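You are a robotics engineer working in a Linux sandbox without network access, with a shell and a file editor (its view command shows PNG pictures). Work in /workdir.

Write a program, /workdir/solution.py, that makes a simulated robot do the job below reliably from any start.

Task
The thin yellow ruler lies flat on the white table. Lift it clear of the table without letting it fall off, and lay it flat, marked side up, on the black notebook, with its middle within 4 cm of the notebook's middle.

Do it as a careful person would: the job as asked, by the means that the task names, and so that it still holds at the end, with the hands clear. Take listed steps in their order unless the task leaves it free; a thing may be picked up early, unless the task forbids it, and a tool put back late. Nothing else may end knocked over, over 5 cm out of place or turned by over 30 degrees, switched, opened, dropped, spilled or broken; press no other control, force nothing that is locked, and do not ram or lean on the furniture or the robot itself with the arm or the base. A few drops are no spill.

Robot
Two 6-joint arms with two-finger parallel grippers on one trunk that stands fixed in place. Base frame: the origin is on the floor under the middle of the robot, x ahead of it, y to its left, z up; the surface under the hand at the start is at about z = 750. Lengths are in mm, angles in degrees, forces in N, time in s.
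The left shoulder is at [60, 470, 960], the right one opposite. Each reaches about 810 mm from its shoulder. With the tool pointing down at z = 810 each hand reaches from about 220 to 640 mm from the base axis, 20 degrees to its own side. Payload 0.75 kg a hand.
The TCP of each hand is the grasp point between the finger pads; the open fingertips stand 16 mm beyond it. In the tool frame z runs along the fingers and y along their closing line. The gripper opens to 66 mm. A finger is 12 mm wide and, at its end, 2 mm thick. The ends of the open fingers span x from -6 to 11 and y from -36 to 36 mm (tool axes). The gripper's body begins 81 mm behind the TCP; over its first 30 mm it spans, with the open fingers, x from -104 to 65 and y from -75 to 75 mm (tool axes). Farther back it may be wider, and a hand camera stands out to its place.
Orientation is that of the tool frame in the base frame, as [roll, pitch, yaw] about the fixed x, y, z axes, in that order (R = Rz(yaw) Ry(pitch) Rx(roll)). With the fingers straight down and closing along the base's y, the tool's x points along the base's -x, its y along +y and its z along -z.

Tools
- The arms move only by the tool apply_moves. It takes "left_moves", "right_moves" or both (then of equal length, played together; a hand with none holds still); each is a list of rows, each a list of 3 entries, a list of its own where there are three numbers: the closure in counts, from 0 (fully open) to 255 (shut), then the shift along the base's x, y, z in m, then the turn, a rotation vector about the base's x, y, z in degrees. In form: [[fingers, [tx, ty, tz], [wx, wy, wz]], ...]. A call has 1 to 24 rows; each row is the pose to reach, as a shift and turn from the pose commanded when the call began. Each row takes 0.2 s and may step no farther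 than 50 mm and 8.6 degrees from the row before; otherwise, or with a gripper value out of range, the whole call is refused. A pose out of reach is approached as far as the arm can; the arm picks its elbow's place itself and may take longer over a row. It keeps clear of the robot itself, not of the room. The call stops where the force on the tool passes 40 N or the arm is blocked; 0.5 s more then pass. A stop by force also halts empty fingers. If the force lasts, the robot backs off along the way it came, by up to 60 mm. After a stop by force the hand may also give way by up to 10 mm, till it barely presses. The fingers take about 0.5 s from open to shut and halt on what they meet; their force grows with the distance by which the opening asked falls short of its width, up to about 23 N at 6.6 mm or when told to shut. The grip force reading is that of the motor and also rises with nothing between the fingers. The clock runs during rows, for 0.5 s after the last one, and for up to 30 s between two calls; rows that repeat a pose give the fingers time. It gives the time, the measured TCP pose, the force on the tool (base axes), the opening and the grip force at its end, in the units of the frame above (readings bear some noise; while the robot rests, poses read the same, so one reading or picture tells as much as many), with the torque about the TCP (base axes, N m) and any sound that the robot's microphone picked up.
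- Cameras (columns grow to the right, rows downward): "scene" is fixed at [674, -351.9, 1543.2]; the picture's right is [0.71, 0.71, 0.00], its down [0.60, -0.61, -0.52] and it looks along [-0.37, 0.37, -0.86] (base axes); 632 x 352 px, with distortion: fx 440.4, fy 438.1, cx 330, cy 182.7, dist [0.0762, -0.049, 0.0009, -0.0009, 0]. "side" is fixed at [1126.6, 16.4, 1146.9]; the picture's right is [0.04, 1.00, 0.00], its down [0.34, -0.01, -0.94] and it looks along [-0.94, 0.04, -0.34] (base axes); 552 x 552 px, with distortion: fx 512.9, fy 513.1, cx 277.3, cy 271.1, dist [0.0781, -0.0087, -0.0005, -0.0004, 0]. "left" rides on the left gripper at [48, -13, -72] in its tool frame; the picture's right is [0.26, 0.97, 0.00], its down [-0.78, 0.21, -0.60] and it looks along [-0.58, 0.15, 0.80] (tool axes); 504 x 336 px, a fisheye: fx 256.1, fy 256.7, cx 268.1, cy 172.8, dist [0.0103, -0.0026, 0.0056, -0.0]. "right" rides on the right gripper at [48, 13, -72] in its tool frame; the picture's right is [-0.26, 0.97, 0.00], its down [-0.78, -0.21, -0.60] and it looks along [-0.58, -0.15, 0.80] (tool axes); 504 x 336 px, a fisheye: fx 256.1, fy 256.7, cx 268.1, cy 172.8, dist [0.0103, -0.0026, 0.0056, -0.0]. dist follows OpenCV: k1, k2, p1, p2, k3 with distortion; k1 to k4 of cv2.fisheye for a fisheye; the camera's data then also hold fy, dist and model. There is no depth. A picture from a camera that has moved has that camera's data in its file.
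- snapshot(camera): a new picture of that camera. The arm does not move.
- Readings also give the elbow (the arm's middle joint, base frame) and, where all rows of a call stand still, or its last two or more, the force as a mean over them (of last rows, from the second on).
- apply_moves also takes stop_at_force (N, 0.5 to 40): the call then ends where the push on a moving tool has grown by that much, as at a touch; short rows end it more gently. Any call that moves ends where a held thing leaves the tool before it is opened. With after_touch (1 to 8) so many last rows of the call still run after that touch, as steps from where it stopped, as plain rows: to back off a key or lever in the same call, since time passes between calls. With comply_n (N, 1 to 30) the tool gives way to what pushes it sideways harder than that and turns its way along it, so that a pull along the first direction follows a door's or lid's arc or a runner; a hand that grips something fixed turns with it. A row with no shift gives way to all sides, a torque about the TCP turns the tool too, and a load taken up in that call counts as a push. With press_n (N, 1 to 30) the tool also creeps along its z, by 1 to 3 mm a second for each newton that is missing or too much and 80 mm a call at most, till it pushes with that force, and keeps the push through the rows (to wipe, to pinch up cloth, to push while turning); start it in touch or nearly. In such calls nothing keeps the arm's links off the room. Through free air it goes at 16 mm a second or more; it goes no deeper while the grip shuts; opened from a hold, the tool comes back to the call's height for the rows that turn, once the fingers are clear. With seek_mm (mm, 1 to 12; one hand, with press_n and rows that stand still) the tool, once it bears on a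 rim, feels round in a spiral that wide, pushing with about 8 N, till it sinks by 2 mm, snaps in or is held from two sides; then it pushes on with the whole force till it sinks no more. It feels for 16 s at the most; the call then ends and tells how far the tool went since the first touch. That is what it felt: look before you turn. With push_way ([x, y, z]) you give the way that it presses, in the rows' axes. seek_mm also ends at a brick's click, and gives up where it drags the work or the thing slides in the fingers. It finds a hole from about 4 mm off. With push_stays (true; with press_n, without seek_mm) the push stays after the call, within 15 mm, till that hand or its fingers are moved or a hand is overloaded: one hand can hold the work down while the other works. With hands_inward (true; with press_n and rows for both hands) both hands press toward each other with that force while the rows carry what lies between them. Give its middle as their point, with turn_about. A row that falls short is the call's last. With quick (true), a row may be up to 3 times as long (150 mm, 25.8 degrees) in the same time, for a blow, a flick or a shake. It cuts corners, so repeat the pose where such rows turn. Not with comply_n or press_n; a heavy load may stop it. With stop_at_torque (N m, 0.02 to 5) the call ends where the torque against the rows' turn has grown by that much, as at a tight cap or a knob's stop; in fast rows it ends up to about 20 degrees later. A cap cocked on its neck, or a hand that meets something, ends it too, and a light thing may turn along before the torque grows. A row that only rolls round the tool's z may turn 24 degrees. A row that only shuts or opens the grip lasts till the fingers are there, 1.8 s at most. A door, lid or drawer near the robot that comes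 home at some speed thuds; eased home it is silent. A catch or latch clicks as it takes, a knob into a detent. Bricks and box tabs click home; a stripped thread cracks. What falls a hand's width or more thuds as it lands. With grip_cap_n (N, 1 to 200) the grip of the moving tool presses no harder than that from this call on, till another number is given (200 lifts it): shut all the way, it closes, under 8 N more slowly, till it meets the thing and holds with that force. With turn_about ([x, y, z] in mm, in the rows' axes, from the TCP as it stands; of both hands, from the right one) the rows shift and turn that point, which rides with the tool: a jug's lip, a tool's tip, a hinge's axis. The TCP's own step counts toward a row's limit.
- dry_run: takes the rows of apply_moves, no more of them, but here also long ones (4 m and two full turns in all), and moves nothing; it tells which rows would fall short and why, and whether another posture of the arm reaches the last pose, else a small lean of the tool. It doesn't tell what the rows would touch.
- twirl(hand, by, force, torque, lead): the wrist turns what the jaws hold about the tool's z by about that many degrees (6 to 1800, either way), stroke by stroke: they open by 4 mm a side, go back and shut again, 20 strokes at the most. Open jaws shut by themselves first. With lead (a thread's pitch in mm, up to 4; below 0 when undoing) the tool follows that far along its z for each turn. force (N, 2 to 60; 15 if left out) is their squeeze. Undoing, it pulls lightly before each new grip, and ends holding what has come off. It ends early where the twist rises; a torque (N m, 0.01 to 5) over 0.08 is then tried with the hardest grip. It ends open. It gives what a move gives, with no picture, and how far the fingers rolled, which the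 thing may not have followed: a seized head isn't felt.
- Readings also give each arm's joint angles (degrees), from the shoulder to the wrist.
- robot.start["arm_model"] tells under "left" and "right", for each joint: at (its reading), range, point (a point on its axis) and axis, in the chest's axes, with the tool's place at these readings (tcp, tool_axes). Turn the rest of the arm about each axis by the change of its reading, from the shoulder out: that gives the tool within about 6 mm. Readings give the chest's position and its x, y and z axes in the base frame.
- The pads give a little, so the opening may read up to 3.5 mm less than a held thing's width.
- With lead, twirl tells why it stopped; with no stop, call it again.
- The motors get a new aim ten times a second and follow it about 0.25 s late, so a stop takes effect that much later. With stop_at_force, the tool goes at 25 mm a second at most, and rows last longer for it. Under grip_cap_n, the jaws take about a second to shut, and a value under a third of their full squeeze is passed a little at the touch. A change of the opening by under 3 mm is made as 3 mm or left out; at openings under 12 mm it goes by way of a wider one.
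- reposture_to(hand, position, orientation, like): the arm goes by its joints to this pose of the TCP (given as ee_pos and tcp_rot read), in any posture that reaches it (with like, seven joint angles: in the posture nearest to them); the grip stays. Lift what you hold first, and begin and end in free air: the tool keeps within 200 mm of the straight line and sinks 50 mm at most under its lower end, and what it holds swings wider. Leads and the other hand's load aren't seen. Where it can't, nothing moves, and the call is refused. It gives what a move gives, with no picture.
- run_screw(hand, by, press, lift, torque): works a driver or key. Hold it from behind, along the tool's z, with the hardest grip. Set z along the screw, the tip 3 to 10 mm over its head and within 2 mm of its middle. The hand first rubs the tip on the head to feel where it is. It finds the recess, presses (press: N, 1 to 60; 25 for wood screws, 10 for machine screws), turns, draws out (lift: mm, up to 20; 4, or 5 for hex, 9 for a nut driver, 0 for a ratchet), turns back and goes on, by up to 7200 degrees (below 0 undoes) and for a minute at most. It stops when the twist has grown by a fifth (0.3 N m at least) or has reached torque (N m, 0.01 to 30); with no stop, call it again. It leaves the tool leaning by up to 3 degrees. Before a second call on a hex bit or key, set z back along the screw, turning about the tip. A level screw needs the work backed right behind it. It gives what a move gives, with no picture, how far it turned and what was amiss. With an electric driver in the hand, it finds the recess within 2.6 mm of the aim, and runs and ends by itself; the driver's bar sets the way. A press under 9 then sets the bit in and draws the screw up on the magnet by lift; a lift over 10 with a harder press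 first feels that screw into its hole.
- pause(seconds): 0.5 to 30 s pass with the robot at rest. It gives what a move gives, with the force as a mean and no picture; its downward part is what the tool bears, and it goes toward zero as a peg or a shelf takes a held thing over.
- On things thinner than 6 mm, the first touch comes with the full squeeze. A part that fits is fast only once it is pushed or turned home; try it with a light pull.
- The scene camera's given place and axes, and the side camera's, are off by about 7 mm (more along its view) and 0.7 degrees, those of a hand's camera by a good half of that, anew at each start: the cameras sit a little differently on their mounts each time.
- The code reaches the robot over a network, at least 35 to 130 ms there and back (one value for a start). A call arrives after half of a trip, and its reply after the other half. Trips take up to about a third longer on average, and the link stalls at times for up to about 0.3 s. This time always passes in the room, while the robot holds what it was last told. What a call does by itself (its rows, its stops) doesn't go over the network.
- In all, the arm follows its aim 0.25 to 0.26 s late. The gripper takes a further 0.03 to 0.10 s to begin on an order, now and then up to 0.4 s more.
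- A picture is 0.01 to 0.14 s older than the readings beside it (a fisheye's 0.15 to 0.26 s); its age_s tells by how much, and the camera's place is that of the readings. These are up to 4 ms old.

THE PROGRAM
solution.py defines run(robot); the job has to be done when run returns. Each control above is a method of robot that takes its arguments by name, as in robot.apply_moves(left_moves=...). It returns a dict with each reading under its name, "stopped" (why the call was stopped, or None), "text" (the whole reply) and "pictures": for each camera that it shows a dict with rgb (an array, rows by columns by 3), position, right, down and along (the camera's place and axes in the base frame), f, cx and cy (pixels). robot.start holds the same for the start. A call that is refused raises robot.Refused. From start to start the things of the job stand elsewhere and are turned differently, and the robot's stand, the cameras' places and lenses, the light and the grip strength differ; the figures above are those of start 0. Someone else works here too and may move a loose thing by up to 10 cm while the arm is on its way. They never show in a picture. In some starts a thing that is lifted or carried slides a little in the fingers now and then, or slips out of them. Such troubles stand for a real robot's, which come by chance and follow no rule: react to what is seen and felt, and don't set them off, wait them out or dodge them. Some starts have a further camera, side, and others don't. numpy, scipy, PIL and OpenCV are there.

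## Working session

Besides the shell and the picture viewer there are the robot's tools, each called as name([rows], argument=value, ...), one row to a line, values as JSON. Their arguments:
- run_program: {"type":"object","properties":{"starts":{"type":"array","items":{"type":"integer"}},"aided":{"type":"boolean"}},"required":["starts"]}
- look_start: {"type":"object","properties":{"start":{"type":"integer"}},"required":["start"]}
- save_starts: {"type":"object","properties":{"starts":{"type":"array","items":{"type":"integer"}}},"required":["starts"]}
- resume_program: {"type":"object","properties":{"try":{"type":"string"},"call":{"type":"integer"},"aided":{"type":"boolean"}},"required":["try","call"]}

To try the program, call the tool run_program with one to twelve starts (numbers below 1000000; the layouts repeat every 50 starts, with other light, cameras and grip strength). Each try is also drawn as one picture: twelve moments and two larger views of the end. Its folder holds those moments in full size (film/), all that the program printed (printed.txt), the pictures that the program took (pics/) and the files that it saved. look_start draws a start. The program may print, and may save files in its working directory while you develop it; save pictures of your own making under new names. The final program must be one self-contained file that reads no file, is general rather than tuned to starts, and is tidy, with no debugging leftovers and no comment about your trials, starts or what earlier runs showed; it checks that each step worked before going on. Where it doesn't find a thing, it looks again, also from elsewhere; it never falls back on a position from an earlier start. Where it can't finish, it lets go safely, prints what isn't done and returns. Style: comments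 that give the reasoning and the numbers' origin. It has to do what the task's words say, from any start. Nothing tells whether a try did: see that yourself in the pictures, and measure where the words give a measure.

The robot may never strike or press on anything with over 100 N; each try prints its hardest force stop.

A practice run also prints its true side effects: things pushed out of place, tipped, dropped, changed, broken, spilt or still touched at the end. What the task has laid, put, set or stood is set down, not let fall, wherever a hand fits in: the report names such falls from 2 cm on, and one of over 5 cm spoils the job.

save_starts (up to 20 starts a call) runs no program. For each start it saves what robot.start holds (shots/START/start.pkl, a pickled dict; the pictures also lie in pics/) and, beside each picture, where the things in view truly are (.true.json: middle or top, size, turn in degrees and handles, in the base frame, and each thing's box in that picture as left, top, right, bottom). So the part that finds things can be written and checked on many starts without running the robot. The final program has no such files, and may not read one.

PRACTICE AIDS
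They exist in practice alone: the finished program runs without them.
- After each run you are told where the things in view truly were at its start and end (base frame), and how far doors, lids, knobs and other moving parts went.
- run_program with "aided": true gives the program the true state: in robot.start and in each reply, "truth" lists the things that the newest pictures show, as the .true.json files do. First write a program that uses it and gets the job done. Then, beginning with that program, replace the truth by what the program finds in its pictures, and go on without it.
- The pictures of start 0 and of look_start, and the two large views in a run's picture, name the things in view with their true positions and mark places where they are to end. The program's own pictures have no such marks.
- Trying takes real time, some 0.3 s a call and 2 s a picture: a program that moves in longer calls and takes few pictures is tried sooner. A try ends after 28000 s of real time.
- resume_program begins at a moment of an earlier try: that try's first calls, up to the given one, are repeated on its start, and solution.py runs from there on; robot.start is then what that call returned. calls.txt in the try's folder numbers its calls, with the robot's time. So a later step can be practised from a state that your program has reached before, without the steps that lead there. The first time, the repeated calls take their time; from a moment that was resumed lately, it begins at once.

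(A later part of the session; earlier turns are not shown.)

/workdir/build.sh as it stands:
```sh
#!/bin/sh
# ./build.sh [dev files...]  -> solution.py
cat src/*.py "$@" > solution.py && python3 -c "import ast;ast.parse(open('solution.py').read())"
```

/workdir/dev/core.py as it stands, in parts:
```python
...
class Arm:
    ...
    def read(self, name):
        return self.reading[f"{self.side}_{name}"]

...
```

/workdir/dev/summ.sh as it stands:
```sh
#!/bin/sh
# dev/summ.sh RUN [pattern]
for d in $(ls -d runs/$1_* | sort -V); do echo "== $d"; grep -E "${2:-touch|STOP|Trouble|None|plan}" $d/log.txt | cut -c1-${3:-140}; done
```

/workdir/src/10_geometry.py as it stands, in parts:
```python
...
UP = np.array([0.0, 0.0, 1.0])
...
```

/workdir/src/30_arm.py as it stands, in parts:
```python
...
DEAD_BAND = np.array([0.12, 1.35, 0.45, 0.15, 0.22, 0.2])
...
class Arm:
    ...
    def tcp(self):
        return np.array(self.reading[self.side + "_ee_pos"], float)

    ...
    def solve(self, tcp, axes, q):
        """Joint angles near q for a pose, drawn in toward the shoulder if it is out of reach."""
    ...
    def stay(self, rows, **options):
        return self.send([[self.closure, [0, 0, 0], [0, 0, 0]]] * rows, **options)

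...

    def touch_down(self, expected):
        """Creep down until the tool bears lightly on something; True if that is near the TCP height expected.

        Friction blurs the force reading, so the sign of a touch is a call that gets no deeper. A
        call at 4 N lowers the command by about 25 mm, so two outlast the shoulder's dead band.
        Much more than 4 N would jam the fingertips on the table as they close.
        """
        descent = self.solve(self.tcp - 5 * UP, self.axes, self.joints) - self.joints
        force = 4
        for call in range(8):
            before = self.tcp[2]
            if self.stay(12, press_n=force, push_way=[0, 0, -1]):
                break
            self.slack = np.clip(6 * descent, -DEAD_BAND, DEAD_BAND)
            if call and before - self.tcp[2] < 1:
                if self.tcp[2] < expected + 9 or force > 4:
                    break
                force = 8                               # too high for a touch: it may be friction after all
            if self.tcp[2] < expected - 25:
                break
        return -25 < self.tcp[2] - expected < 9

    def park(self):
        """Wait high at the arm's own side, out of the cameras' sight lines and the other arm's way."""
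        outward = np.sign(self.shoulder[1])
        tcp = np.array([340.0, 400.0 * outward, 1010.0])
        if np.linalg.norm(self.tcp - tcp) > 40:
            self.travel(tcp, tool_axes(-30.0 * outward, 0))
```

run_program(starts=[1,4,9,12,24,33,44,48], aided=true)

```text
start 1: the program ran to its end; ended at 89 s after 52 calls; force stops 0; side effects: none; picture: runs/010_start1/film.png
truly, at the start (base frame, mm): ruler middle [474.0, 130.0, 751.0], turned -129.0 degrees; notebook middle [431.0, -191.0, 756.0], turned -94.0 degrees
truly, at the end (base frame, mm): ruler middle [431.0, -189.0, 764.0], turned -178.0 degrees; notebook middle [431.0, -195.0, 756.0], turned -94.0 degrees; pencil middle [362.0, 550.0, 754.0], turned 90.0 degrees
Done: the ruler lies on the notebook.

start 4: the program ran to its end; ended at 88 s after 52 calls; force stops 0; side effects: none; picture: runs/010_start4/film.png
truly, at the start (base frame, mm): ruler middle [335.0, 172.0, 751.0], turned 148.0 degrees; notebook middle [373.0, -103.0, 756.0], turned -31.0 degrees; pencil middle [320.0, 489.0, 754.0], turned 90.0 degrees; top muslin square middle [646.0, 154.0, 757.0], its own corners [[767.0, 53.0, 757.0], [773.0, 268.0, 757.0], [536.0, 266.0, 758.0], [504.0, 24.0, 756.0]], 100% lying open; muslin square middle [645.0, 155.0, 756.0], its own corners [[767.0, 35.0, 753.0], [776.0, 277.0, 761.0], [528.0, 276.0, 754.0], [502.0, 27.0, 756.0]], 100% lying open; muslin square middle [649.0, 157.0, 754.0], its own corners [[783.0, 35.0, 753.0], [782.0, 287.0, 753.0], [521.0, 279.0, 752.0], [503.0, 23.0, 752.0]], 100% lying open; muslin square middle [652.0, 162.0, 751.0], its own corners [[799.0, 50.0, 751.0], [787.0, 277.0, 751.0], [523.0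, 290.0, 751.0], [493.0, 29.0, 752.0]], 100% lying open; muslin square middle [656.0, 157.0, 755.0], its own corners [[782.0, 49.0, 755.0], [799.0, 269.0, 755.0], [533.0, 288.0, 754.0], [502.0, 19.0, 752.0]], 100% lying open; muslin square middle [656.0, 161.0, 753.0], its own corners [[795.0, 42.0, 752.0], [784.0, 289.0, 752.0], [532.0, 290.0, 753.0], [505.0, 20.0, 752.0]], 100% lying open; muslin square middle [660.0, 165.0, 753.0], its own corners [[793.0, 50.0, 753.0], [799.0, 279.0, 751.0], [549.0, 290.0, 753.0], [491.0, 38.0, 751.0]], 100% lying open; muslin square middle [662.0, 157.0, 752.0], its own corners [[792.0, 37.0, 752.0], [802.0, 282.0, 750.0], [543.0, 286.0, 752.0], [506.0, 20.0, 751.0]], 100% lying open
truly, at the end (base frame, mm): ruler middle [377.0, -101.0, 764.0], turned 69.0 degrees; notebook middle [370.0, -102.0, 756.0], turned -31.0 degrees; pencil middle [320.0, 489.0, 754.0], turned 90.0 degrees
Done: the ruler lies on the notebook.

start 9: the program ran to its end; ended at 46 s after 29 calls; force stops 0; side effects: none; picture: runs/010_start9/film.png
truly, at the start (base frame, mm): ruler middle [459.0, -11.0, 751.0], turned 0.0 degrees; notebook middle [422.0, -155.0, 756.0], turned 84.0 degrees
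truly, at the end (base frame, mm): ruler middle [421.0, -150.0, 764.0], turned -5.0 degrees; notebook middle [421.0, -158.0, 756.0], turned 84.0 degrees; pencil middle [420.0, 501.0, 754.0], turned 90.0 degrees
Done: the ruler lies on the notebook.

start 12: the program ran to its end; ended at 59 s after 36 calls; force stops 0; side effects: none; picture: runs/010_start12/film.png
truly, at the start (base frame, mm): ruler middle [421.0, 249.0, 751.0], turned -118.0 degrees; notebook middle [425.0, -117.0, 756.0], turned 96.0 degrees; pencil middle [359.0, 500.0, 754.0], turned 90.0 degrees; top muslin square middle [746.0, 104.0, 757.0], its own corners [[867.0, 3.0, 757.0], [873.0, 218.0, 757.0], [636.0, 216.0, 758.0], [604.0, -26.0, 756.0]], 100% lying open; muslin square middle [745.0, 105.0, 756.0], its own corners [[867.0, -15.0, 753.0], [876.0, 227.0, 761.0], [628.0, 226.0, 754.0], [602.0, -23.0, 756.0]], 100% lying open; muslin square middle [749.0, 107.0, 754.0], its own corners [[883.0, -15.0, 753.0], [882.0, 237.0, 753.0], [621.0, 229.0, 752.0], [603.0, -27.0, 752.0]], 100% lying open; muslin square middle [752.0, 112.0, 751.0], its own corners [[899.0, 0.0, 751.0], [887.0, 227.0, 751.0], [623.0, 240.0, 751.0], [593.0, -21.0, 752.0]], 100% lying open; muslin square middle [756.0, 107.0, 755.0], its own corners [[882.0, -1.0, 755.0], [899.0, 219.0, 755.0], [633.0, 238.0, 754.0], [602.0, -31.0, 752.0]], 100% lying open; muslin square middle [756.0, 111.0, 753.0], its own corners [[895.0, -8.0, 752.0], [884.0, 239.0, 752.0], [632.0, 240.0, 753.0], [605.0, -30.0, 752.0]], 100% lying open; muslin square middle [760.0, 115.0, 753.0], its own corners [[893.0, 0.0, 753.0], [899.0, 229.0, 751.0], [649.0, 240.0, 753.0], [591.0, -12.0, 751.0]], 100% lying open; muslin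 square middle [762.0, 107.0, 752.0], its own corners [[892.0, -13.0, 752.0], [902.0, 232.0, 750.0], [643.0, 236.0, 752.0], [606.0, -30.0, 751.0]], 100% lying open
truly, at the end (base frame, mm): ruler middle [427.0, -114.0, 764.0], turned -69.0 degrees; notebook middle [423.0, -118.0, 756.0], turned 97.0 degrees; pencil middle [359.0, 500.0, 754.0], turned 90.0 degrees
Done: the ruler lies on the notebook.

start 24: the program ran to its end; ended at 94 s after 58 calls; force stops 0; side effects: none; picture: runs/010_start24/film.png
truly, at the start (base frame, mm): ruler middle [477.0, 269.0, 751.0], turned 56.0 degrees; notebook middle [448.0, -151.0, 756.0], turned -57.0 degrees; pencil middle [382.0, 550.0, 754.0], turned 90.0 degrees; top muslin square middle [746.0, 154.0, 757.0], its own corners [[867.0, 53.0, 757.0], [873.0, 268.0, 757.0], [636.0, 266.0, 758.0], [604.0, 24.0, 756.0]], 100% lying open; muslin square middle [745.0, 155.0, 756.0], its own corners [[867.0, 35.0, 753.0], [876.0, 277.0, 761.0], [628.0, 276.0, 754.0], [602.0, 27.0, 756.0]], 100% lying open; muslin square middle [752.0, 162.0, 751.0], its own corners [[899.0, 50.0, 751.0], [887.0, 277.0, 751.0], [623.0, 290.0, 751.0], [593.0, 29.0, 752.0]], 100% lying open; muslin square middle [749.0, 157.0, 754.0], its own corners [[883.0, 35.0, 753.0], [882.0, 287.0, 753.0], [621.0, 279.0, 752.0], [603.0, 23.0, 752.0]], 100% lying open; muslin square middle [756.0, 157.0, 755.0], its own corners [[882.0, 49.0, 755.0], [899.0, 269.0, 755.0], [633.0, 288.0, 754.0], [602.0, 19.0, 752.0]], 100% lying open; muslin square middle [756.0, 161.0, 753.0], its own corners [[895.0, 42.0, 752.0], [884.0, 289.0, 752.0], [632.0, 290.0, 753.0], [605.0, 20.0, 752.0]], 100% lying open; muslin square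 middle [760.0, 165.0, 753.0], its own corners [[893.0, 50.0, 753.0], [899.0, 279.0, 751.0], [649.0, 290.0, 753.0], [591.0, 38.0, 751.0]], 100% lying open; muslin square middle [762.0, 157.0, 752.0], its own corners [[892.0, 37.0, 752.0], [902.0, 282.0, 750.0], [643.0, 286.0, 752.0], [606.0, 20.0, 751.0]], 100% lying open
truly, at the end (base frame, mm): ruler middle [449.0, -150.0, 764.0], turned 31.0 degrees; notebook middle [448.0, -152.0, 756.0], turned -57.0 degrees; pencil middle [382.0, 550.0, 754.0], turned 90.0 degrees
Done: the ruler lies on the notebook.

start 33: the program ran to its end; ended at 59 s after 37 calls; force stops 0; side effects: none; picture: runs/010_start33/film.png
truly, at the start (base frame, mm): ruler middle [424.0, 330.0, 751.0], turned -93.0 degrees; notebook middle [397.0, -79.0, 756.0], turned -52.0 degrees; pencil middle [333.0, 600.0, 754.0], turned 90.0 degrees; muslin square middle [695.0, 205.0, 756.0], its own corners [[817.0, 85.0, 753.0], [826.0, 327.0, 761.0], [578.0, 326.0, 754.0], [552.0, 77.0, 756.0]], 100% lying open; top muslin square middle [696.0, 204.0, 757.0], its own corners [[817.0, 103.0, 757.0], [823.0, 318.0, 757.0], [586.0, 316.0, 758.0], [554.0, 74.0, 756.0]], 100% lying open; muslin square middle [702.0, 212.0, 751.0], its own corners [[849.0, 100.0, 751.0], [837.0, 327.0, 751.0], [573.0, 340.0, 751.0], [543.0, 79.0, 752.0]], 100% lying open; muslin square middle [699.0, 207.0, 754.0], its own corners [[833.0, 85.0, 753.0], [832.0, 337.0, 753.0], [571.0, 329.0, 752.0], [553.0, 73.0, 752.0]], 100% lying open; muslin square middle [706.0, 207.0, 755.0], its own corners [[832.0, 99.0, 755.0], [849.0, 319.0, 755.0], [583.0, 338.0, 754.0], [552.0, 69.0, 752.0]], 100% lying open; muslin square middle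 [710.0, 215.0, 753.0], its own corners [[843.0, 100.0, 753.0], [849.0, 329.0, 751.0], [599.0, 340.0, 753.0], [541.0, 88.0, 751.0]], 100% lying open; muslin square middle [706.0, 211.0, 753.0], its own corners [[845.0, 92.0, 752.0], [834.0, 339.0, 752.0], [582.0, 340.0, 753.0], [555.0, 70.0, 752.0]], 100% lying open; muslin square middle [709.0, 211.0, 750.0], its own corners [[853.0, 92.0, 750.0], [845.0, 335.0, 750.0], [584.0, 340.0, 750.0], [547.0, 72.0, 751.0]], 100% lying open; muslin square middle [712.0, 207.0, 752.0], its own corners [[842.0, 87.0, 752.0], [852.0, 332.0, 750.0], [593.0, 336.0, 752.0], [556.0, 70.0, 751.0]], 100% lying open
truly, at the end (base frame, mm): ruler middle [405.0, -92.0, 764.0], turned -89.0 degrees; notebook middle [395.0, -79.0, 756.0], turned -52.0 degrees; pencil middle [333.0, 600.0, 754.0], turned 90.0 degrees
Done: the ruler lies on the notebook.

start 44: the program ran to its end; ended at 57 s after 34 calls; force stops 0; side effects: none; picture: runs/010_start44/film.png
truly, at the start (base frame, mm): ruler middle [382.0, 189.0, 751.0], turned 63.0 degrees; notebook middle [392.0, -149.0, 756.0], turned 173.0 degrees
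truly, at the end (base frame, mm): ruler middle [398.0, -142.0, 764.0], turned 106.0 degrees; notebook middle [393.0, -148.0, 756.0], turned 173.0 degrees; pencil middle [370.0, 505.0, 754.0], turned 90.0 degrees
Done: the ruler lies on the notebook.

start 48: the program ran to its end; ended at 58 s after 37 calls; force stops 0; side effects: none; picture: runs/010_start48/film.png
truly, at the start (base frame, mm): ruler middle [403.0, 50.0, 751.0], turned -140.0 degrees; notebook middle [386.0, -239.0, 756.0], turned -87.0 degrees; top muslin square middle [696.0, 104.0, 757.0], its own corners [[817.0, 3.0, 757.0], [823.0, 218.0, 757.0], [586.0, 216.0, 758.0], [554.0, -26.0, 756.0]], 100% lying open; muslin square middle [695.0, 105.0, 756.0], its own corners [[817.0, -15.0, 753.0], [826.0, 227.0, 761.0], [578.0, 226.0, 754.0], [552.0, -23.0, 756.0]], 100% lying open; muslin square middle [699.0, 107.0, 754.0], its own corners [[833.0, -15.0, 753.0], [832.0, 237.0, 753.0], [571.0, 229.0, 752.0], [553.0, -27.0, 752.0]], 100% lying open; muslin square middle [706.0, 107.0, 755.0], its own corners [[832.0, -1.0, 755.0], [849.0, 219.0, 755.0], [583.0, 238.0, 754.0], [552.0, -31.0, 752.0]], 100% lying open; muslin square middle [702.0, 112.0, 751.0], its own corners [[849.0, 0.0, 751.0], [837.0, 227.0, 751.0], [573.0, 240.0, 751.0], [543.0, -21.0, 752.0]], 100% lying open; muslin square middle [706.0, 111.0, 753.0], its own corners [[845.0, -8.0, 752.0], [834.0, 239.0, 752.0], [582.0, 240.0, 753.0], [555.0, -30.0, 752.0]], 100% lying open; muslin square middle [710.0, 115.0, 753.0], its own corners [[843.0, 0.0, 753.0], [849.0, 229.0, 751.0], [599.0, 240.0, 753.0], [541.0, -12.0, 751.0]], 100% lying open; muslin square middle [709.0, 111.0, 750.0], its own corners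 [[853.0, -8.0, 750.0], [845.0, 235.0, 750.0], [584.0, 240.0, 750.0], [547.0, -28.0, 751.0]], 100% lying open; muslin square middle [712.0, 107.0, 752.0], its own corners [[842.0, -13.0, 752.0], [852.0, 232.0, 750.0], [593.0, 236.0, 752.0], [556.0, -30.0, 751.0]], 100% lying open
truly, at the end (base frame, mm): ruler middle [380.0, -234.0, 764.0], turned 160.0 degrees; notebook middle [387.0, -237.0, 756.0], turned -87.0 degrees; pencil middle [370.0, 456.0, 754.0], turned 90.0 degrees
Done: the ruler lies on the notebook.
```

```bash
cd /workdir; dev/summ.sh 010 "touch|STOP|Trouble|None"
```

```text
== runs/010_start1
  touch True [778.4 764.4 764.4] expected 765.6 drift 0.7 F [-4.4, 3.2, 9.5]
  touch True [774.1 763.2 763.2] expected 764.0 drift 0.3 F [-8.9, 13.9, 8.2]
  touch True [775.8 765.6 765.6] expected 763.7 drift 0.9 F [1.5, 1.7, 10.5]
  touch True [795.4 779.6 779.5] expected 782.0 drift 3.0 F [-3.5, -2.0, 10.2]
== runs/010_start4
  touch True [782.1 766.  766. ] expected 771.3 drift 0.2 F [-0.1, 0.4, 10.5]
  touch True [768.7 765.7 765.7] expected 760.6 drift 0.3 F [1.7, -1.5, 10.9]
  touch True [776.8 769.7 769.7] expected 767.7 drift 1.9 F [-7.1, -12.2, 10.6]
  touch True [796.1 783.1 783. ] expected 782.8 drift 3.6 F [-2.0, -3.9, 10.4]
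== runs/010_start9
  touch True [780.6 767.7 767.7] expected 761.0 drift 0.9 F [-2.0, -0.6, 10.3]
  touch True [799.6 781.1 781.1] expected 788.3 drift 2.4 F [-3.3, -0.5, 9.8]
== runs/010_start12
  touch True [784.3 771.8 770.8 770.8] expected 772.5 drift 6.4 F [-9.5, 4.4, 10.6]
  touch True [784.4 779.8 779.8] expected 778.5 drift 2.5 F [0.7, -2.3, 8.9]
== runs/010_start24
  touch True [777.5 766.2 766.2] expected 763.9 drift 0.5 F [2.1, 0.4, 9.6]
  touch True [779.5 771.1 767.5 767.5] expected 768.0 drift 10.0 F [0.8, -2.0, 10.1]
  touch True [782.3 770.9 770.9] expected 769.2 drift 0.4 F [0.1, 0.9, 9.8]
  touch True [790.8 783.4 783.4] expected 782.8 drift 3.1 F [-0.4, -0.8, 11.7]
== runs/010_start33
  touch True [780.9 765.7 765.7] expected 767.4 drift 0.2 F [0.0, -0.2, 11.0]
  book  scene None [T n [397.0, -79.0, 756.0] y-52.0 t0 z[750.0, 763.0]]
  touch True [792.8 781.5 778.  778. ] expected 779.5 drift 7.9 F [1.5, -0.4, 8.9]
== runs/010_start44
  touch True [776.5 762.9 762.9] expected 765.0 drift 0.6 F [-11.7, 6.6, 11.0]
  touch True [785.9 778.  778. ] expected 779.2 drift 1.9 F [-11.3, 16.4, 10.4]
== runs/010_start48
  touch True [781.2 766.9 766.9] expected 767.4 drift 0.2 F [-5.0, -4.8, 9.2]
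  book  scene None [T n [386.0, -239.0, 756.0] y-87.0 t0 z[750.0, 763.0]]
  touch True [789.3 781.4 781.4] expected 780.4 drift 2.0 F [-5.8, -5.4, 7.6]
```

```bash
cd /workdir; python3 - <<'E'
s=open('src/30_arm.py').read()
a=s.index('    def touch_down('); b=s.index('    def park(')
s=s[:a]+'''    def creep(self, force):
        """Press downward for a while; gives how far the tool sank."""
        before, joints = self.tcp, self.joints
        if not self.stay(12, press_n=force, push_way=[0, 0, -1]):
            self.slack = np.clip(6 * (self.solve(before - 5 * UP, self.axes, joints) - self.joints), -DEAD_BAND, DEAD_BAND)
        return before[2] - self.tcp[2]

    def touch_down(self, expected):
        """Creep down until the tool bears lightly on something; False if it sinks far past the height expected.

        Friction blurs the force reading, so the sign of a touch is a call that gets no deeper. A
        call at 4 N lowers the command by about 25 mm, so two outlast the shoulder's dead band.
        Much more than 4 N would jam the fingertips on the table as they close.
        """
        self.creep(4)
        for _ in range(8):
            if self.tcp[2] < expected - 25:
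                break
            if self.creep(4) < 1:
                if self.tcp[2] < expected + 9:
                    return True
                stands = self.creep(8) < 1              # too high for a touch: is it only friction?
                self.creep(4)
                if stands:
                    return True
        return False

'''+s[b:]
s=s.replace('''        before, joints = self.tcp, self.joints
        if not self.stay(12, press_n=force, push_way=[0, 0, -1]):
            self.slack = np.clip(6 * (self.solve(before - 5 * UP, self.axes, joints) - self.joints), -DEAD_BAND, DEAD_BAND)
        return before[2] - self.tcp[2]
''','''        before, joints = self.tcp, self.joints
        descent = self.solve(before - 5 * UP, self.axes, joints) - joints
        if not self.stay(12, press_n=force, push_way=[0, 0, -1]):
            self.slack = np.clip(6 * descent, -DEAD_BAND, DEAD_BAND)
        return before[2] - self.tcp[2]
''')
open('src/30_arm.py','w').write(s)
E
./build.sh dev/debug.py
```

```text
(no output)
```

run_program(starts=[105,107,108,110,113,114,115,116,117,118,119,120])

```text
start 105: the program ran to its end; ended at 96 s after 57 calls; force stops 0; side effects: none; picture: runs/011_start105/film.png
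truly, at the start (base frame, mm): ruler middle [490.0, 134.0, 751.0], turned -68.0 degrees; notebook middle [509.0, -177.0, 756.0], turned -175.0 degrees
truly, at the end (base frame, mm): ruler middle [500.0, -172.0, 764.0], turned -87.0 degrees; notebook middle [507.0, -177.0, 756.0], turned -175.0 degrees; pencil middle [377.0, 500.0, 754.0], turned 90.0 degrees
Done: the ruler lies on the notebook.

start 107: the program ran to its end; ended at 89 s after 60 calls; force stops 0; side effects: none; picture: runs/011_start107/film.png
truly, at the start (base frame, mm): ruler middle [334.0, 172.0, 751.0], turned 125.0 degrees; notebook middle [453.0, -223.0, 756.0], turned 104.0 degrees; pencil middle [320.0, 422.0, 754.0], turned 90.0 degrees; top muslin square middle [646.0, 104.0, 757.0], its own corners [[767.0, 4.0, 757.0], [773.0, 218.0, 757.0], [536.0, 216.0, 758.0], [504.0, -26.0, 756.0]], 100% lying open; muslin square middle [645.0, 105.0, 756.0], its own corners [[767.0, -15.0, 753.0], [776.0, 227.0, 761.0], [528.0, 226.0, 754.0], [502.0, -22.0, 756.0]], 100% lying open; muslin square middle [649.0, 107.0, 754.0], its own corners [[783.0, -14.0, 753.0], [781.0, 237.0, 753.0], [521.0, 230.0, 752.0], [503.0, -26.0, 752.0]], 100% lying open; muslin square middle [656.0, 107.0, 755.0], its own corners [[782.0, -1.0, 755.0], [798.0, 219.0, 755.0], [533.0, 239.0, 754.0], [502.0, -31.0, 752.0]], 100% lying open; muslin square middle [652.0, 113.0, 751.0], its own corners [[799.0, 1.0, 751.0], [787.0, 228.0, 751.0], [523.0, 240.0, 751.0], [493.0, -21.0, 752.0]], 100% lying open; muslin square middle [656.0, 111.0, 753.0], its own corners [[795.0, -8.0, 752.0], [784.0, 239.0, 752.0], [532.0, 240.0, 753.0], [505.0, -30.0, 752.0]], 100% lying open; muslin square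 middle [660.0, 115.0, 753.0], its own corners [[793.0, 0.0, 753.0], [799.0, 229.0, 751.0], [549.0, 240.0, 753.0], [491.0, -12.0, 751.0]], 100% lying open; muslin square middle [659.0, 111.0, 750.0], its own corners [[803.0, -7.0, 750.0], [795.0, 236.0, 750.0], [534.0, 240.0, 750.0], [497.0, -27.0, 751.0]], 100% lying open; muslin square middle [662.0, 107.0, 752.0], its own corners [[792.0, -12.0, 752.0], [802.0, 232.0, 750.0], [543.0, 236.0, 752.0], [506.0, -30.0, 751.0]], 100% lying open
truly, at the end (base frame, mm): ruler middle [447.0, -219.0, 764.0], turned 10.0 degrees; notebook middle [453.0, -224.0, 756.0], turned 104.0 degrees; pencil middle [320.0, 422.0, 754.0], turned 90.0 degrees
Done: the ruler lies on the notebook.

start 108: the program ran to its end; ended at 119 s after 80 calls; force stops 0; side effects: none; picture: runs/011_start108/film.png
truly, at the start (base frame, mm): ruler middle [417.0, 209.0, 751.0], turned -44.0 degrees; notebook middle [375.0, -139.0, 756.0], turned -12.0 degrees; pencil middle [370.0, 485.0, 754.0], turned 90.0 degrees; top muslin square middle [696.0, 154.0, 757.0], its own corners [[817.0, 53.0, 757.0], [823.0, 268.0, 757.0], [586.0, 266.0, 758.0], [554.0, 24.0, 756.0]], 100% lying open; muslin square middle [695.0, 155.0, 756.0], its own corners [[817.0, 35.0, 753.0], [826.0, 277.0, 761.0], [578.0, 276.0, 754.0], [552.0, 27.0, 756.0]], 100% lying open; muslin square middle [699.0, 157.0, 754.0], its own corners [[833.0, 35.0, 753.0], [832.0, 287.0, 753.0], [571.0, 279.0, 752.0], [553.0, 23.0, 752.0]], 100% lying open; muslin square middle [702.0, 162.0, 751.0], its own corners [[849.0, 50.0, 751.0], [837.0, 277.0, 751.0], [573.0, 290.0, 751.0], [543.0, 29.0, 752.0]], 100% lying open; muslin square middle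 [706.0, 157.0, 755.0], its own corners [[832.0, 49.0, 755.0], [849.0, 269.0, 755.0], [583.0, 288.0, 754.0], [552.0, 19.0, 752.0]], 100% lying open; muslin square middle [706.0, 161.0, 753.0], its own corners [[845.0, 42.0, 752.0], [834.0, 289.0, 752.0], [582.0, 290.0, 753.0], [555.0, 20.0, 752.0]], 100% lying open; muslin square middle [710.0, 165.0, 753.0], its own corners [[843.0, 50.0, 753.0], [849.0, 279.0, 751.0], [599.0, 290.0, 753.0], [541.0, 38.0, 751.0]], 100% lying open; muslin square middle [709.0, 161.0, 750.0], its own corners [[853.0, 42.0, 750.0], [845.0, 285.0, 750.0], [584.0, 290.0, 750.0], [547.0, 22.0, 751.0]], 100% lying open; muslin square middle [712.0, 157.0, 752.0], its own corners [[842.0, 37.0, 752.0], [852.0, 282.0, 750.0], [593.0, 286.0, 752.0], [556.0, 20.0, 751.0]], 100% lying open
truly, at the end (base frame, mm): ruler middle [373.0, -139.0, 764.0], turned 72.0 degrees; notebook middle [373.0, -139.0, 756.0], turned -13.0 degrees; pencil middle [370.0, 485.0, 754.0], turned 90.0 degrees
Done: the ruler lies on the notebook.

start 110: the program ran to its end; ended at 90 s after 57 calls; force stops 0; side effects: none; picture: runs/011_start110/film.png
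truly, at the start (base frame, mm): ruler middle [454.0, 157.0, 751.0], turned -129.0 degrees; notebook middle [550.0, -155.0, 756.0], turned 154.0 degrees; pencil middle [420.0, 482.0, 754.0], turned 90.0 degrees; top muslin square middle [746.0, 154.0, 757.0], its own corners [[867.0, 53.0, 757.0], [873.0, 268.0, 757.0], [636.0, 266.0, 758.0], [604.0, 24.0, 756.0]], 100% lying open; muslin square middle [745.0, 155.0, 756.0], its own corners [[867.0, 35.0, 753.0], [876.0, 277.0, 761.0], [628.0, 276.0, 754.0], [602.0, 27.0, 756.0]], 100% lying open; muslin square middle [749.0, 157.0, 754.0], its own corners [[883.0, 35.0, 753.0], [882.0, 287.0, 753.0], [621.0, 279.0, 752.0], [603.0, 23.0, 752.0]], 100% lying open; muslin square middle [752.0, 162.0, 751.0], its own corners [[899.0, 50.0, 751.0], [887.0, 277.0, 751.0], [623.0, 290.0, 751.0], [593.0, 29.0, 752.0]], 100% lying open; muslin square middle [756.0, 157.0, 755.0], its own corners [[882.0, 49.0, 755.0], [899.0, 269.0, 755.0], [633.0, 288.0, 754.0], [602.0, 19.0, 752.0]], 100% lying open; muslin square middle [756.0, 161.0, 753.0], its own corners [[895.0, 42.0, 752.0], [884.0, 289.0, 752.0], [632.0, 290.0, 753.0], [605.0, 20.0, 752.0]], 100% lying open; muslin square middle [760.0, 165.0, 753.0], its own corners [[893.0, 50.0, 753.0], [899.0, 279.0, 751.0], [649.0, 290.0, 753.0], [591.0, 38.0, 751.0]], 100% lying open; muslin square middle [759.0, 161.0, 750.0], its own corners [[903.0, 42.0, 750.0], [895.0, 285.0, 750.0], [634.0, 290.0, 750.0], [597.0, 22.0, 751.0]], 100% lying open; muslin square middle [762.0, 157.0, 752.0], its own corners [[892.0, 37.0, 752.0], [902.0, 282.0, 750.0], [643.0, 286.0, 752.0], [606.0, 20.0, 751.0]], 100% lying open
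truly, at the end (base frame, mm): ruler middle [550.0, -156.0, 764.0], turned -122.0 degrees; notebook middle [546.0, -154.0, 756.0], turned 154.0 degrees; pencil middle [420.0, 482.0, 754.0], turned 90.0 degrees
Done: the ruler lies on the notebook.

start 113: the program ran to its end; ended at 215 s after 143 calls; force stops 0; side effects: none; picture: runs/011_start113/film.png
truly, at the start (base frame, mm): ruler middle [390.0, 264.0, 751.0], turned 49.0 degrees; notebook middle [593.0, -98.0, 756.0], turned -174.0 degrees; pencil middle [463.0, 550.0, 754.0], turned 90.0 degrees; top muslin square middle [696.0, 154.0, 757.0], its own corners [[817.0, 53.0, 757.0], [823.0, 268.0, 757.0], [586.0, 266.0, 758.0], [554.0, 24.0, 756.0]], 100% lying open; muslin square middle [695.0, 155.0, 756.0], its own corners [[817.0, 35.0, 753.0], [826.0, 277.0, 761.0], [578.0, 276.0, 754.0], [552.0, 27.0, 756.0]], 100% lying open; muslin square middle [699.0, 157.0, 754.0], its own corners [[833.0, 35.0, 753.0], [832.0, 287.0, 753.0], [571.0, 279.0, 752.0], [553.0, 23.0, 752.0]], 100% lying open; muslin square middle [702.0, 162.0, 751.0], its own corners [[849.0, 50.0, 751.0], [837.0, 277.0, 751.0], [573.0, 290.0, 751.0], [543.0, 29.0, 752.0]], 100% lying open; muslin square middle [706.0, 157.0, 755.0], its own corners [[832.0, 49.0, 755.0], [849.0, 269.0, 755.0], [583.0, 288.0, 754.0], [552.0, 19.0, 752.0]], 100% lying open; muslin square middle [706.0, 161.0, 753.0], its own corners [[845.0, 42.0, 752.0], [834.0, 289.0, 752.0], [582.0, 290.0, 753.0], [555.0, 20.0, 752.0]], 100% lying open; muslin square middle [710.0, 165.0, 753.0], its own corners [[843.0, 50.0, 753.0], [849.0, 279.0, 751.0], [599.0, 290.0, 753.0], [541.0, 38.0, 751.0]], 100% lying open; muslin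 square middle [709.0, 161.0, 750.0], its own corners [[853.0, 42.0, 750.0], [845.0, 285.0, 750.0], [584.0, 290.0, 750.0], [547.0, 22.0, 751.0]], 100% lying open; muslin square middle [712.0, 157.0, 752.0], its own corners [[842.0, 37.0, 752.0], [852.0, 282.0, 750.0], [593.0, 286.0, 752.0], [556.0, 20.0, 751.0]], 100% lying open
truly, at the end (base frame, mm): ruler middle [603.0, -99.0, 764.0], turned 49.0 degrees; notebook middle [592.0, -98.0, 756.0], turned -174.0 degrees; pencil middle [463.0, 550.0, 754.0], turned 90.0 degrees
Done: the ruler lies on the notebook.

start 114: the program ran to its end; ended at 100 s after 64 calls; force stops 0; side effects: none; picture: runs/011_start114/film.png
truly, at the start (base frame, mm): ruler middle [494.0, 169.0, 751.0], turned -81.0 degrees; notebook middle [555.0, -118.0, 756.0], turned 6.0 degrees; pencil middle [420.0, 550.0, 754.0], turned 90.0 degrees; top muslin square middle [746.0, 204.0, 757.0], its own corners [[867.0, 103.0, 757.0], [873.0, 318.0, 757.0], [636.0, 316.0, 758.0], [604.0, 74.0, 756.0]], 100% lying open; muslin square middle [745.0, 205.0, 756.0], its own corners [[867.0, 85.0, 753.0], [876.0, 327.0, 761.0], [628.0, 326.0, 754.0], [602.0, 77.0, 756.0]], 100% lying open; muslin square middle [749.0, 207.0, 754.0], its own corners [[883.0, 85.0, 753.0], [882.0, 337.0, 753.0], [621.0, 329.0, 752.0], [603.0, 73.0, 752.0]], 100% lying open; muslin square middle [752.0, 212.0, 751.0], its own corners [[899.0, 100.0, 751.0], [887.0, 327.0, 751.0], [623.0, 340.0, 751.0], [593.0, 79.0, 752.0]], 100% lying open; muslin square middle [756.0, 207.0, 755.0], its own corners [[882.0, 99.0, 755.0], [899.0, 319.0, 755.0], [633.0, 338.0, 754.0], [602.0, 69.0, 752.0]], 100% lying open; muslin square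 middle [756.0, 211.0, 753.0], its own corners [[895.0, 92.0, 752.0], [884.0, 339.0, 752.0], [632.0, 340.0, 753.0], [605.0, 70.0, 752.0]], 100% lying open; muslin square middle [760.0, 215.0, 753.0], its own corners [[893.0, 100.0, 753.0], [899.0, 329.0, 751.0], [649.0, 340.0, 753.0], [591.0, 88.0, 751.0]], 100% lying open; muslin square middle [762.0, 207.0, 752.0], its own corners [[892.0, 87.0, 752.0], [902.0, 332.0, 750.0], [643.0, 336.0, 752.0], [606.0, 70.0, 751.0]], 100% lying open
truly, at the end (base frame, mm): ruler middle [550.0, -116.0, 764.0], turned -83.0 degrees; notebook middle [553.0, -119.0, 756.0], turned 7.0 degrees; pencil middle [420.0, 550.0, 754.0], turned 90.0 degrees
Done: the ruler lies on the notebook.

start 115: the program ran to its end; ended at 112 s after 77 calls; force stops 0; side effects: none; picture: runs/011_start115/film.png
truly, at the start (base frame, mm): ruler middle [386.0, 229.0, 751.0], turned 129.0 degrees; notebook middle [585.0, -67.0, 756.0], turned -61.0 degrees; top muslin square middle [696.0, 204.0, 757.0], its own corners [[817.0, 103.0, 757.0], [823.0, 318.0, 757.0], [586.0, 316.0, 758.0], [554.0, 74.0, 756.0]], 100% lying open; muslin square middle [695.0, 205.0, 756.0], its own corners [[817.0, 85.0, 753.0], [826.0, 327.0, 761.0], [578.0, 326.0, 754.0], [552.0, 77.0, 756.0]], 100% lying open; muslin square middle [699.0, 207.0, 754.0], its own corners [[833.0, 85.0, 753.0], [832.0, 337.0, 753.0], [571.0, 329.0, 752.0], [553.0, 73.0, 752.0]], 100% lying open; muslin square middle [702.0, 212.0, 751.0], its own corners [[849.0, 100.0, 751.0], [837.0, 327.0, 751.0], [573.0, 340.0, 751.0], [543.0, 79.0, 752.0]], 100% lying open; muslin square middle [706.0, 207.0, 755.0], its own corners [[832.0, 99.0, 755.0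], [849.0, 319.0, 755.0], [583.0, 338.0, 754.0], [552.0, 69.0, 752.0]], 100% lying open; muslin square middle [706.0, 211.0, 753.0], its own corners [[845.0, 92.0, 752.0], [834.0, 339.0, 752.0], [582.0, 340.0, 753.0], [555.0, 70.0, 752.0]], 100% lying open; muslin square middle [710.0, 215.0, 753.0], its own corners [[843.0, 100.0, 753.0], [849.0, 329.0, 751.0], [599.0, 340.0, 753.0], [541.0, 88.0, 751.0]], 100% lying open; muslin square middle [709.0, 211.0, 750.0], its own corners [[853.0, 92.0, 750.0], [845.0, 335.0, 750.0], [584.0, 340.0, 750.0], [547.0, 72.0, 751.0]], 100% lying open; muslin square middle [712.0, 207.0, 752.0], its own corners [[842.0, 87.0, 752.0], [852.0, 332.0, 750.0], [593.0, 336.0, 752.0], [556.0, 70.0, 751.0]], 100% lying open; pencil middle [423.0, 600.0, 754.0], turned 90.0 degrees
truly, at the end (base frame, mm): ruler middle [585.0, -82.0, 764.0], turned 42.0 degrees; notebook middle [583.0, -65.0, 756.0], turned -61.0 degrees; pencil middle [423.0, 600.0, 754.0], turned 90.0 degrees
Done: the ruler lies on the notebook.

start 116: the program ran to its end; ended at 86 s after 54 calls; force stops 0; side effects: none; picture: runs/011_start116/film.png
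truly, at the start (base frame, mm): ruler middle [337.0, 169.0, 751.0], turned -48.0 degrees; notebook middle [429.0, -167.0, 756.0], turned 148.0 degrees; top muslin square middle [646.0, 104.0, 757.0], its own corners [[767.0, 3.0, 757.0], [773.0, 218.0, 757.0], [536.0, 216.0, 758.0], [504.0, -26.0, 756.0]], 100% lying open; muslin square middle [645.0, 105.0, 756.0], its own corners [[767.0, -15.0, 753.0], [776.0, 227.0, 761.0], [528.0, 226.0, 754.0], [502.0, -23.0, 756.0]], 100% lying open; muslin square middle [649.0, 107.0, 754.0], its own corners [[783.0, -15.0, 753.0], [782.0, 237.0, 753.0], [521.0, 229.0, 752.0], [503.0, -27.0, 752.0]], 100% lying open; muslin square middle [652.0, 112.0, 751.0], its own corners [[799.0, 0.0, 751.0], [787.0, 227.0, 751.0], [523.0, 240.0, 751.0], [493.0, -21.0, 752.0]], 100% lying open; muslin square middle [656.0, 107.0, 755.0], its own corners [[782.0, -1.0, 755.0], [799.0, 219.0, 755.0], [533.0, 238.0, 754.0], [502.0, -31.0, 752.0]], 100% lying open; muslin square middle [656.0, 111.0, 753.0], its own corners [[795.0, -8.0, 752.0], [784.0, 239.0, 752.0], [532.0, 240.0, 753.0], [505.0, -30.0, 752.0]], 100% lying open; muslin square middle [660.0, 115.0, 753.0], its own corners [[793.0, 0.0, 753.0], [799.0, 229.0, 751.0], [549.0, 240.0, 753.0], [491.0, -12.0, 751.0]], 100% lying open; muslin square middle [659.0, 111.0, 750.0], its own corners [[803.0, -8.0, 750.0], [795.0, 235.0, 750.0], [534.0, 240.0, 750.0], [497.0, -28.0, 751.0]], 100% lying open; muslin square middle [662.0, 107.0, 752.0], its own corners [[792.0, -13.0, 752.0], [802.0, 232.0, 750.0], [543.0, 236.0, 752.0], [506.0, -30.0, 751.0]], 100% lying open; pencil middle [417.0, 500.0, 754.0], turned 90.0 degrees
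truly, at the end (base frame, mm): ruler middle [432.0, -159.0, 764.0], turned -121.0 degrees; notebook middle [432.0, -168.0, 756.0], turned 148.0 degrees; pencil middle [417.0, 500.0, 754.0], turned 90.0 degrees
Done: the ruler lies on the notebook.

start 117: the program ran to its end; ended at 95 s after 58 calls; force stops 0; side effects: none; picture: runs/011_start117/film.png
truly, at the start (base frame, mm): ruler middle [543.0, 199.0, 751.0], turned -79.0 degrees; notebook middle [551.0, -160.0, 756.0], turned -123.0 degrees; top muslin square middle [746.0, 154.0, 757.0], its own corners [[867.0, 53.0, 757.0], [873.0, 268.0, 757.0], [636.0, 266.0, 758.0], [604.0, 24.0, 756.0]], 100% lying open; muslin square middle [745.0, 155.0, 756.0], its own corners [[867.0, 35.0, 753.0], [876.0, 277.0, 761.0], [628.0, 276.0, 754.0], [602.0, 27.0, 756.0]], 100% lying open; muslin square middle [749.0, 157.0, 754.0], its own corners [[883.0, 35.0, 753.0], [882.0, 287.0, 753.0], [621.0, 279.0, 752.0], [603.0, 23.0, 752.0]], 100% lying open; muslin square middle [752.0, 162.0, 751.0], its own corners [[899.0, 50.0, 751.0], [887.0, 277.0, 751.0], [623.0, 290.0, 751.0], [593.0, 29.0, 752.0]], 100% lying open; muslin square middle [756.0, 157.0, 755.0], its own corners [[882.0, 49.0, 755.0], [899.0, 269.0, 755.0], [633.0, 288.0, 754.0], [602.0, 19.0, 752.0]], 100% lying open; muslin square middle [756.0, 161.0, 753.0], its own corners [[895.0, 42.0, 752.0], [884.0, 289.0, 752.0], [632.0, 290.0, 753.0], [605.0, 20.0, 752.0]], 100% lying open; muslin square middle [760.0, 165.0, 753.0], its own corners [[893.0, 50.0, 753.0], [899.0, 279.0, 751.0], [649.0, 290.0, 753.0], [591.0, 38.0, 751.0]], 100% lying open; muslin square middle [759.0, 161.0, 750.0], its own corners [[903.0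, 42.0, 750.0], [895.0, 285.0, 750.0], [634.0, 290.0, 750.0], [597.0, 22.0, 751.0]], 100% lying open; muslin square middle [762.0, 157.0, 752.0], its own corners [[892.0, 37.0, 752.0], [902.0, 282.0, 750.0], [643.0, 286.0, 752.0], [606.0, 20.0, 751.0]], 100% lying open; pencil middle [483.0, 550.0, 754.0], turned 90.0 degrees
truly, at the end (base frame, mm): ruler middle [545.0, -163.0, 764.0], turned 147.0 degrees; notebook middle [550.0, -161.0, 756.0], turned -123.0 degrees; pencil middle [483.0, 550.0, 754.0], turned 90.0 degrees
Done: the ruler lies on the notebook.

start 118: the program ran to its end; ended at 57 s after 38 calls; force stops 0; side effects: none; picture: runs/011_start118/film.png
truly, at the start (base frame, mm): ruler middle [389.0, 170.0, 751.0], turned -65.0 degrees; notebook middle [336.0, -98.0, 756.0], turned 176.0 degrees; pencil middle [370.0, 459.0, 754.0], turned 90.0 degrees; muslin square middle [695.0, 105.0, 756.0], its own corners [[817.0, -15.0, 753.0], [826.0, 227.0, 761.0], [578.0, 226.0, 754.0], [552.0, -23.0, 756.0]], 100% lying open; top muslin square middle [696.0, 104.0, 757.0], its own corners [[817.0, 3.0, 757.0], [823.0, 218.0, 757.0], [586.0, 216.0, 758.0], [554.0, -26.0, 756.0]], 100% lying open; muslin square middle [702.0, 112.0, 751.0], its own corners [[849.0, 0.0, 751.0], [837.0, 227.0, 751.0], [573.0, 240.0, 751.0], [543.0, -21.0, 752.0]], 100% lying open; muslin square middle [699.0, 107.0, 754.0], its own corners [[833.0, -15.0, 753.0], [832.0, 237.0, 753.0], [571.0, 229.0, 752.0], [553.0, -27.0, 752.0]], 100% lying open; muslin square middle [706.0, 107.0, 755.0], its own corners [[832.0, -1.0, 755.0], [849.0, 219.0, 755.0], [583.0, 238.0, 754.0], [552.0, -31.0, 752.0]], 100% lying open; muslin square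 middle [710.0, 115.0, 753.0], its own corners [[843.0, 0.0, 753.0], [849.0, 229.0, 751.0], [599.0, 240.0, 753.0], [541.0, -12.0, 751.0]], 100% lying open; muslin square middle [706.0, 111.0, 753.0], its own corners [[845.0, -8.0, 752.0], [834.0, 239.0, 752.0], [582.0, 240.0, 753.0], [555.0, -30.0, 752.0]], 100% lying open; muslin square middle [712.0, 107.0, 752.0], its own corners [[842.0, -13.0, 752.0], [852.0, 232.0, 750.0], [593.0, 236.0, 752.0], [556.0, -30.0, 751.0]], 100% lying open
truly, at the end (base frame, mm): ruler middle [335.0, -102.0, 764.0], turned -93.0 degrees; notebook middle [334.0, -98.0, 756.0], turned 176.0 degrees; pencil middle [370.0, 459.0, 754.0], turned 90.0 degrees
Done: the ruler lies on the notebook.

start 119: the program ran to its end; ended at 89 s after 54 calls; force stops 0; side effects: none; picture: runs/011_start119/film.png
truly, at the start (base frame, mm): ruler middle [309.0, 189.0, 751.0], turned -64.0 degrees; notebook middle [438.0, -136.0, 756.0], turned 173.0 degrees; pencil middle [320.0, 493.0, 754.0], turned 90.0 degrees; top muslin square middle [646.0, 154.0, 757.0], its own corners [[767.0, 53.0, 757.0], [773.0, 268.0, 757.0], [536.0, 266.0, 758.0], [504.0, 24.0, 756.0]], 100% lying open; muslin square middle [645.0, 155.0, 756.0], its own corners [[767.0, 35.0, 753.0], [776.0, 277.0, 761.0], [528.0, 276.0, 754.0], [502.0, 27.0, 756.0]], 100% lying open; muslin square middle [649.0, 157.0, 754.0], its own corners [[783.0, 35.0, 753.0], [782.0, 287.0, 753.0], [521.0, 279.0, 752.0], [503.0, 23.0, 752.0]], 100% lying open; muslin square middle [656.0, 157.0, 755.0], its own corners [[782.0, 49.0, 755.0], [799.0, 269.0, 755.0], [533.0, 288.0, 754.0], [502.0, 19.0, 752.0]], 100% lying open; muslin square middle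 [652.0, 162.0, 751.0], its own corners [[799.0, 50.0, 751.0], [787.0, 277.0, 751.0], [523.0, 290.0, 751.0], [493.0, 29.0, 752.0]], 100% lying open; muslin square middle [656.0, 161.0, 753.0], its own corners [[795.0, 42.0, 752.0], [784.0, 289.0, 752.0], [532.0, 290.0, 753.0], [505.0, 20.0, 752.0]], 100% lying open; muslin square middle [660.0, 165.0, 753.0], its own corners [[793.0, 50.0, 753.0], [799.0, 279.0, 751.0], [549.0, 290.0, 753.0], [491.0, 38.0, 751.0]], 100% lying open; muslin square middle [659.0, 161.0, 750.0], its own corners [[803.0, 42.0, 750.0], [795.0, 285.0, 750.0], [534.0, 290.0, 750.0], [497.0, 22.0, 751.0]], 100% lying open; muslin square middle [662.0, 157.0, 752.0], its own corners [[792.0, 37.0, 752.0], [802.0, 282.0, 750.0], [543.0, 286.0, 752.0], [506.0, 20.0, 751.0]], 100% lying open
truly, at the end (base frame, mm): ruler middle [434.0, -133.0, 764.0], turned -98.0 degrees; notebook middle [438.0, -136.0, 756.0], turned 173.0 degrees; pencil middle [320.0, 493.0, 754.0], turned 90.0 degrees
Done: the ruler lies on the notebook.

start 120: the program ran to its end; ended at 206 s after 119 calls; force stops 4, the hardest at 40 N; side effects: none; picture: runs/011_start120/film.png
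truly, at the start (base frame, mm): ruler middle [404.0, 221.0, 751.0], turned 116.0 degrees; notebook middle [476.0, -78.0, 756.0], turned 176.0 degrees; top muslin square middle [696.0, 204.0, 757.0], its own corners [[817.0, 103.0, 757.0], [823.0, 318.0, 757.0], [586.0, 316.0, 758.0], [554.0, 74.0, 756.0]], 100% lying open; muslin square middle [695.0, 205.0, 756.0], its own corners [[817.0, 85.0, 753.0], [826.0, 327.0, 761.0], [578.0, 326.0, 754.0], [552.0, 77.0, 756.0]], 100% lying open; muslin square middle [699.0, 207.0, 754.0], its own corners [[833.0, 85.0, 753.0], [832.0, 337.0, 753.0], [571.0, 329.0, 752.0], [553.0, 73.0, 752.0]], 100% lying open; pencil middle [370.0, 554.0, 754.0], turned 90.0 degrees; muslin square middle [702.0, 212.0, 751.0], its own corners [[849.0, 100.0, 751.0], [837.0, 327.0, 751.0], [573.0, 340.0, 751.0], [543.0, 79.0, 752.0]], 100% lying open; muslin square middle [706.0, 207.0, 755.0], its own corners [[832.0, 99.0, 755.0], [849.0, 319.0, 755.0], [583.0, 338.0, 754.0], [552.0, 69.0, 752.0]], 100% lying open; muslin square middle [706.0, 211.0, 753.0], its own corners [[845.0, 92.0, 752.0], [834.0, 339.0, 752.0], [582.0, 340.0, 753.0], [555.0, 70.0, 752.0]], 100% lying open; muslin square middle [710.0, 215.0, 753.0], its own corners [[843.0, 100.0, 753.0], [849.0, 329.0, 751.0], [599.0, 340.0, 753.0], [541.0, 88.0, 751.0]], 100% lying open; muslin square middle [709.0, 211.0, 750.0], its own corners [[853.0, 92.0, 750.0], [845.0, 335.0, 750.0], [584.0, 340.0, 750.0], [547.0, 72.0, 751.0]], 100% lying open; muslin square middle [712.0, 207.0, 752.0], its own corners [[842.0, 87.0, 752.0], [852.0, 332.0, 750.0], [593.0, 336.0, 752.0], [556.0, 70.0, 751.0]], 100% lying open
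truly, at the end (base frame, mm): ruler middle [475.0, -78.0, 764.0], turned 92.0 degrees; notebook middle [476.0, -78.0, 756.0], turned 176.0 degrees; pencil middle [370.0, 554.0, 754.0], turned 90.0 degrees
  STOPPED stopped in row 2 (right hand): the force on the tool passed its limit at 40 N (the reading [373.  165.5 816.1] [-16.2, -31.8, 2.3]
  STOPPED stopped in row 3 (right hand): the force on the tool passed its limit at 40 N (the reading [373.4 166.2 777.3] [-2.9, -7.5, 1.4]
Trouble: the hand met something on the way
  STOPPED stopped in row 6 (right hand): the force on the tool passed its limit at 40 N (the reading [359.6 167.  791.2] [4.6, 8.7, 0.9]
  STOPPED stopped in row 3 (right hand): the force on the tool passed its limit at 40 N (the reading [363.2 169.7 785.7] [-13.1, -28.4, 2.8]
Trouble: the hand met something on the way
Done: the ruler lies on the notebook.
```

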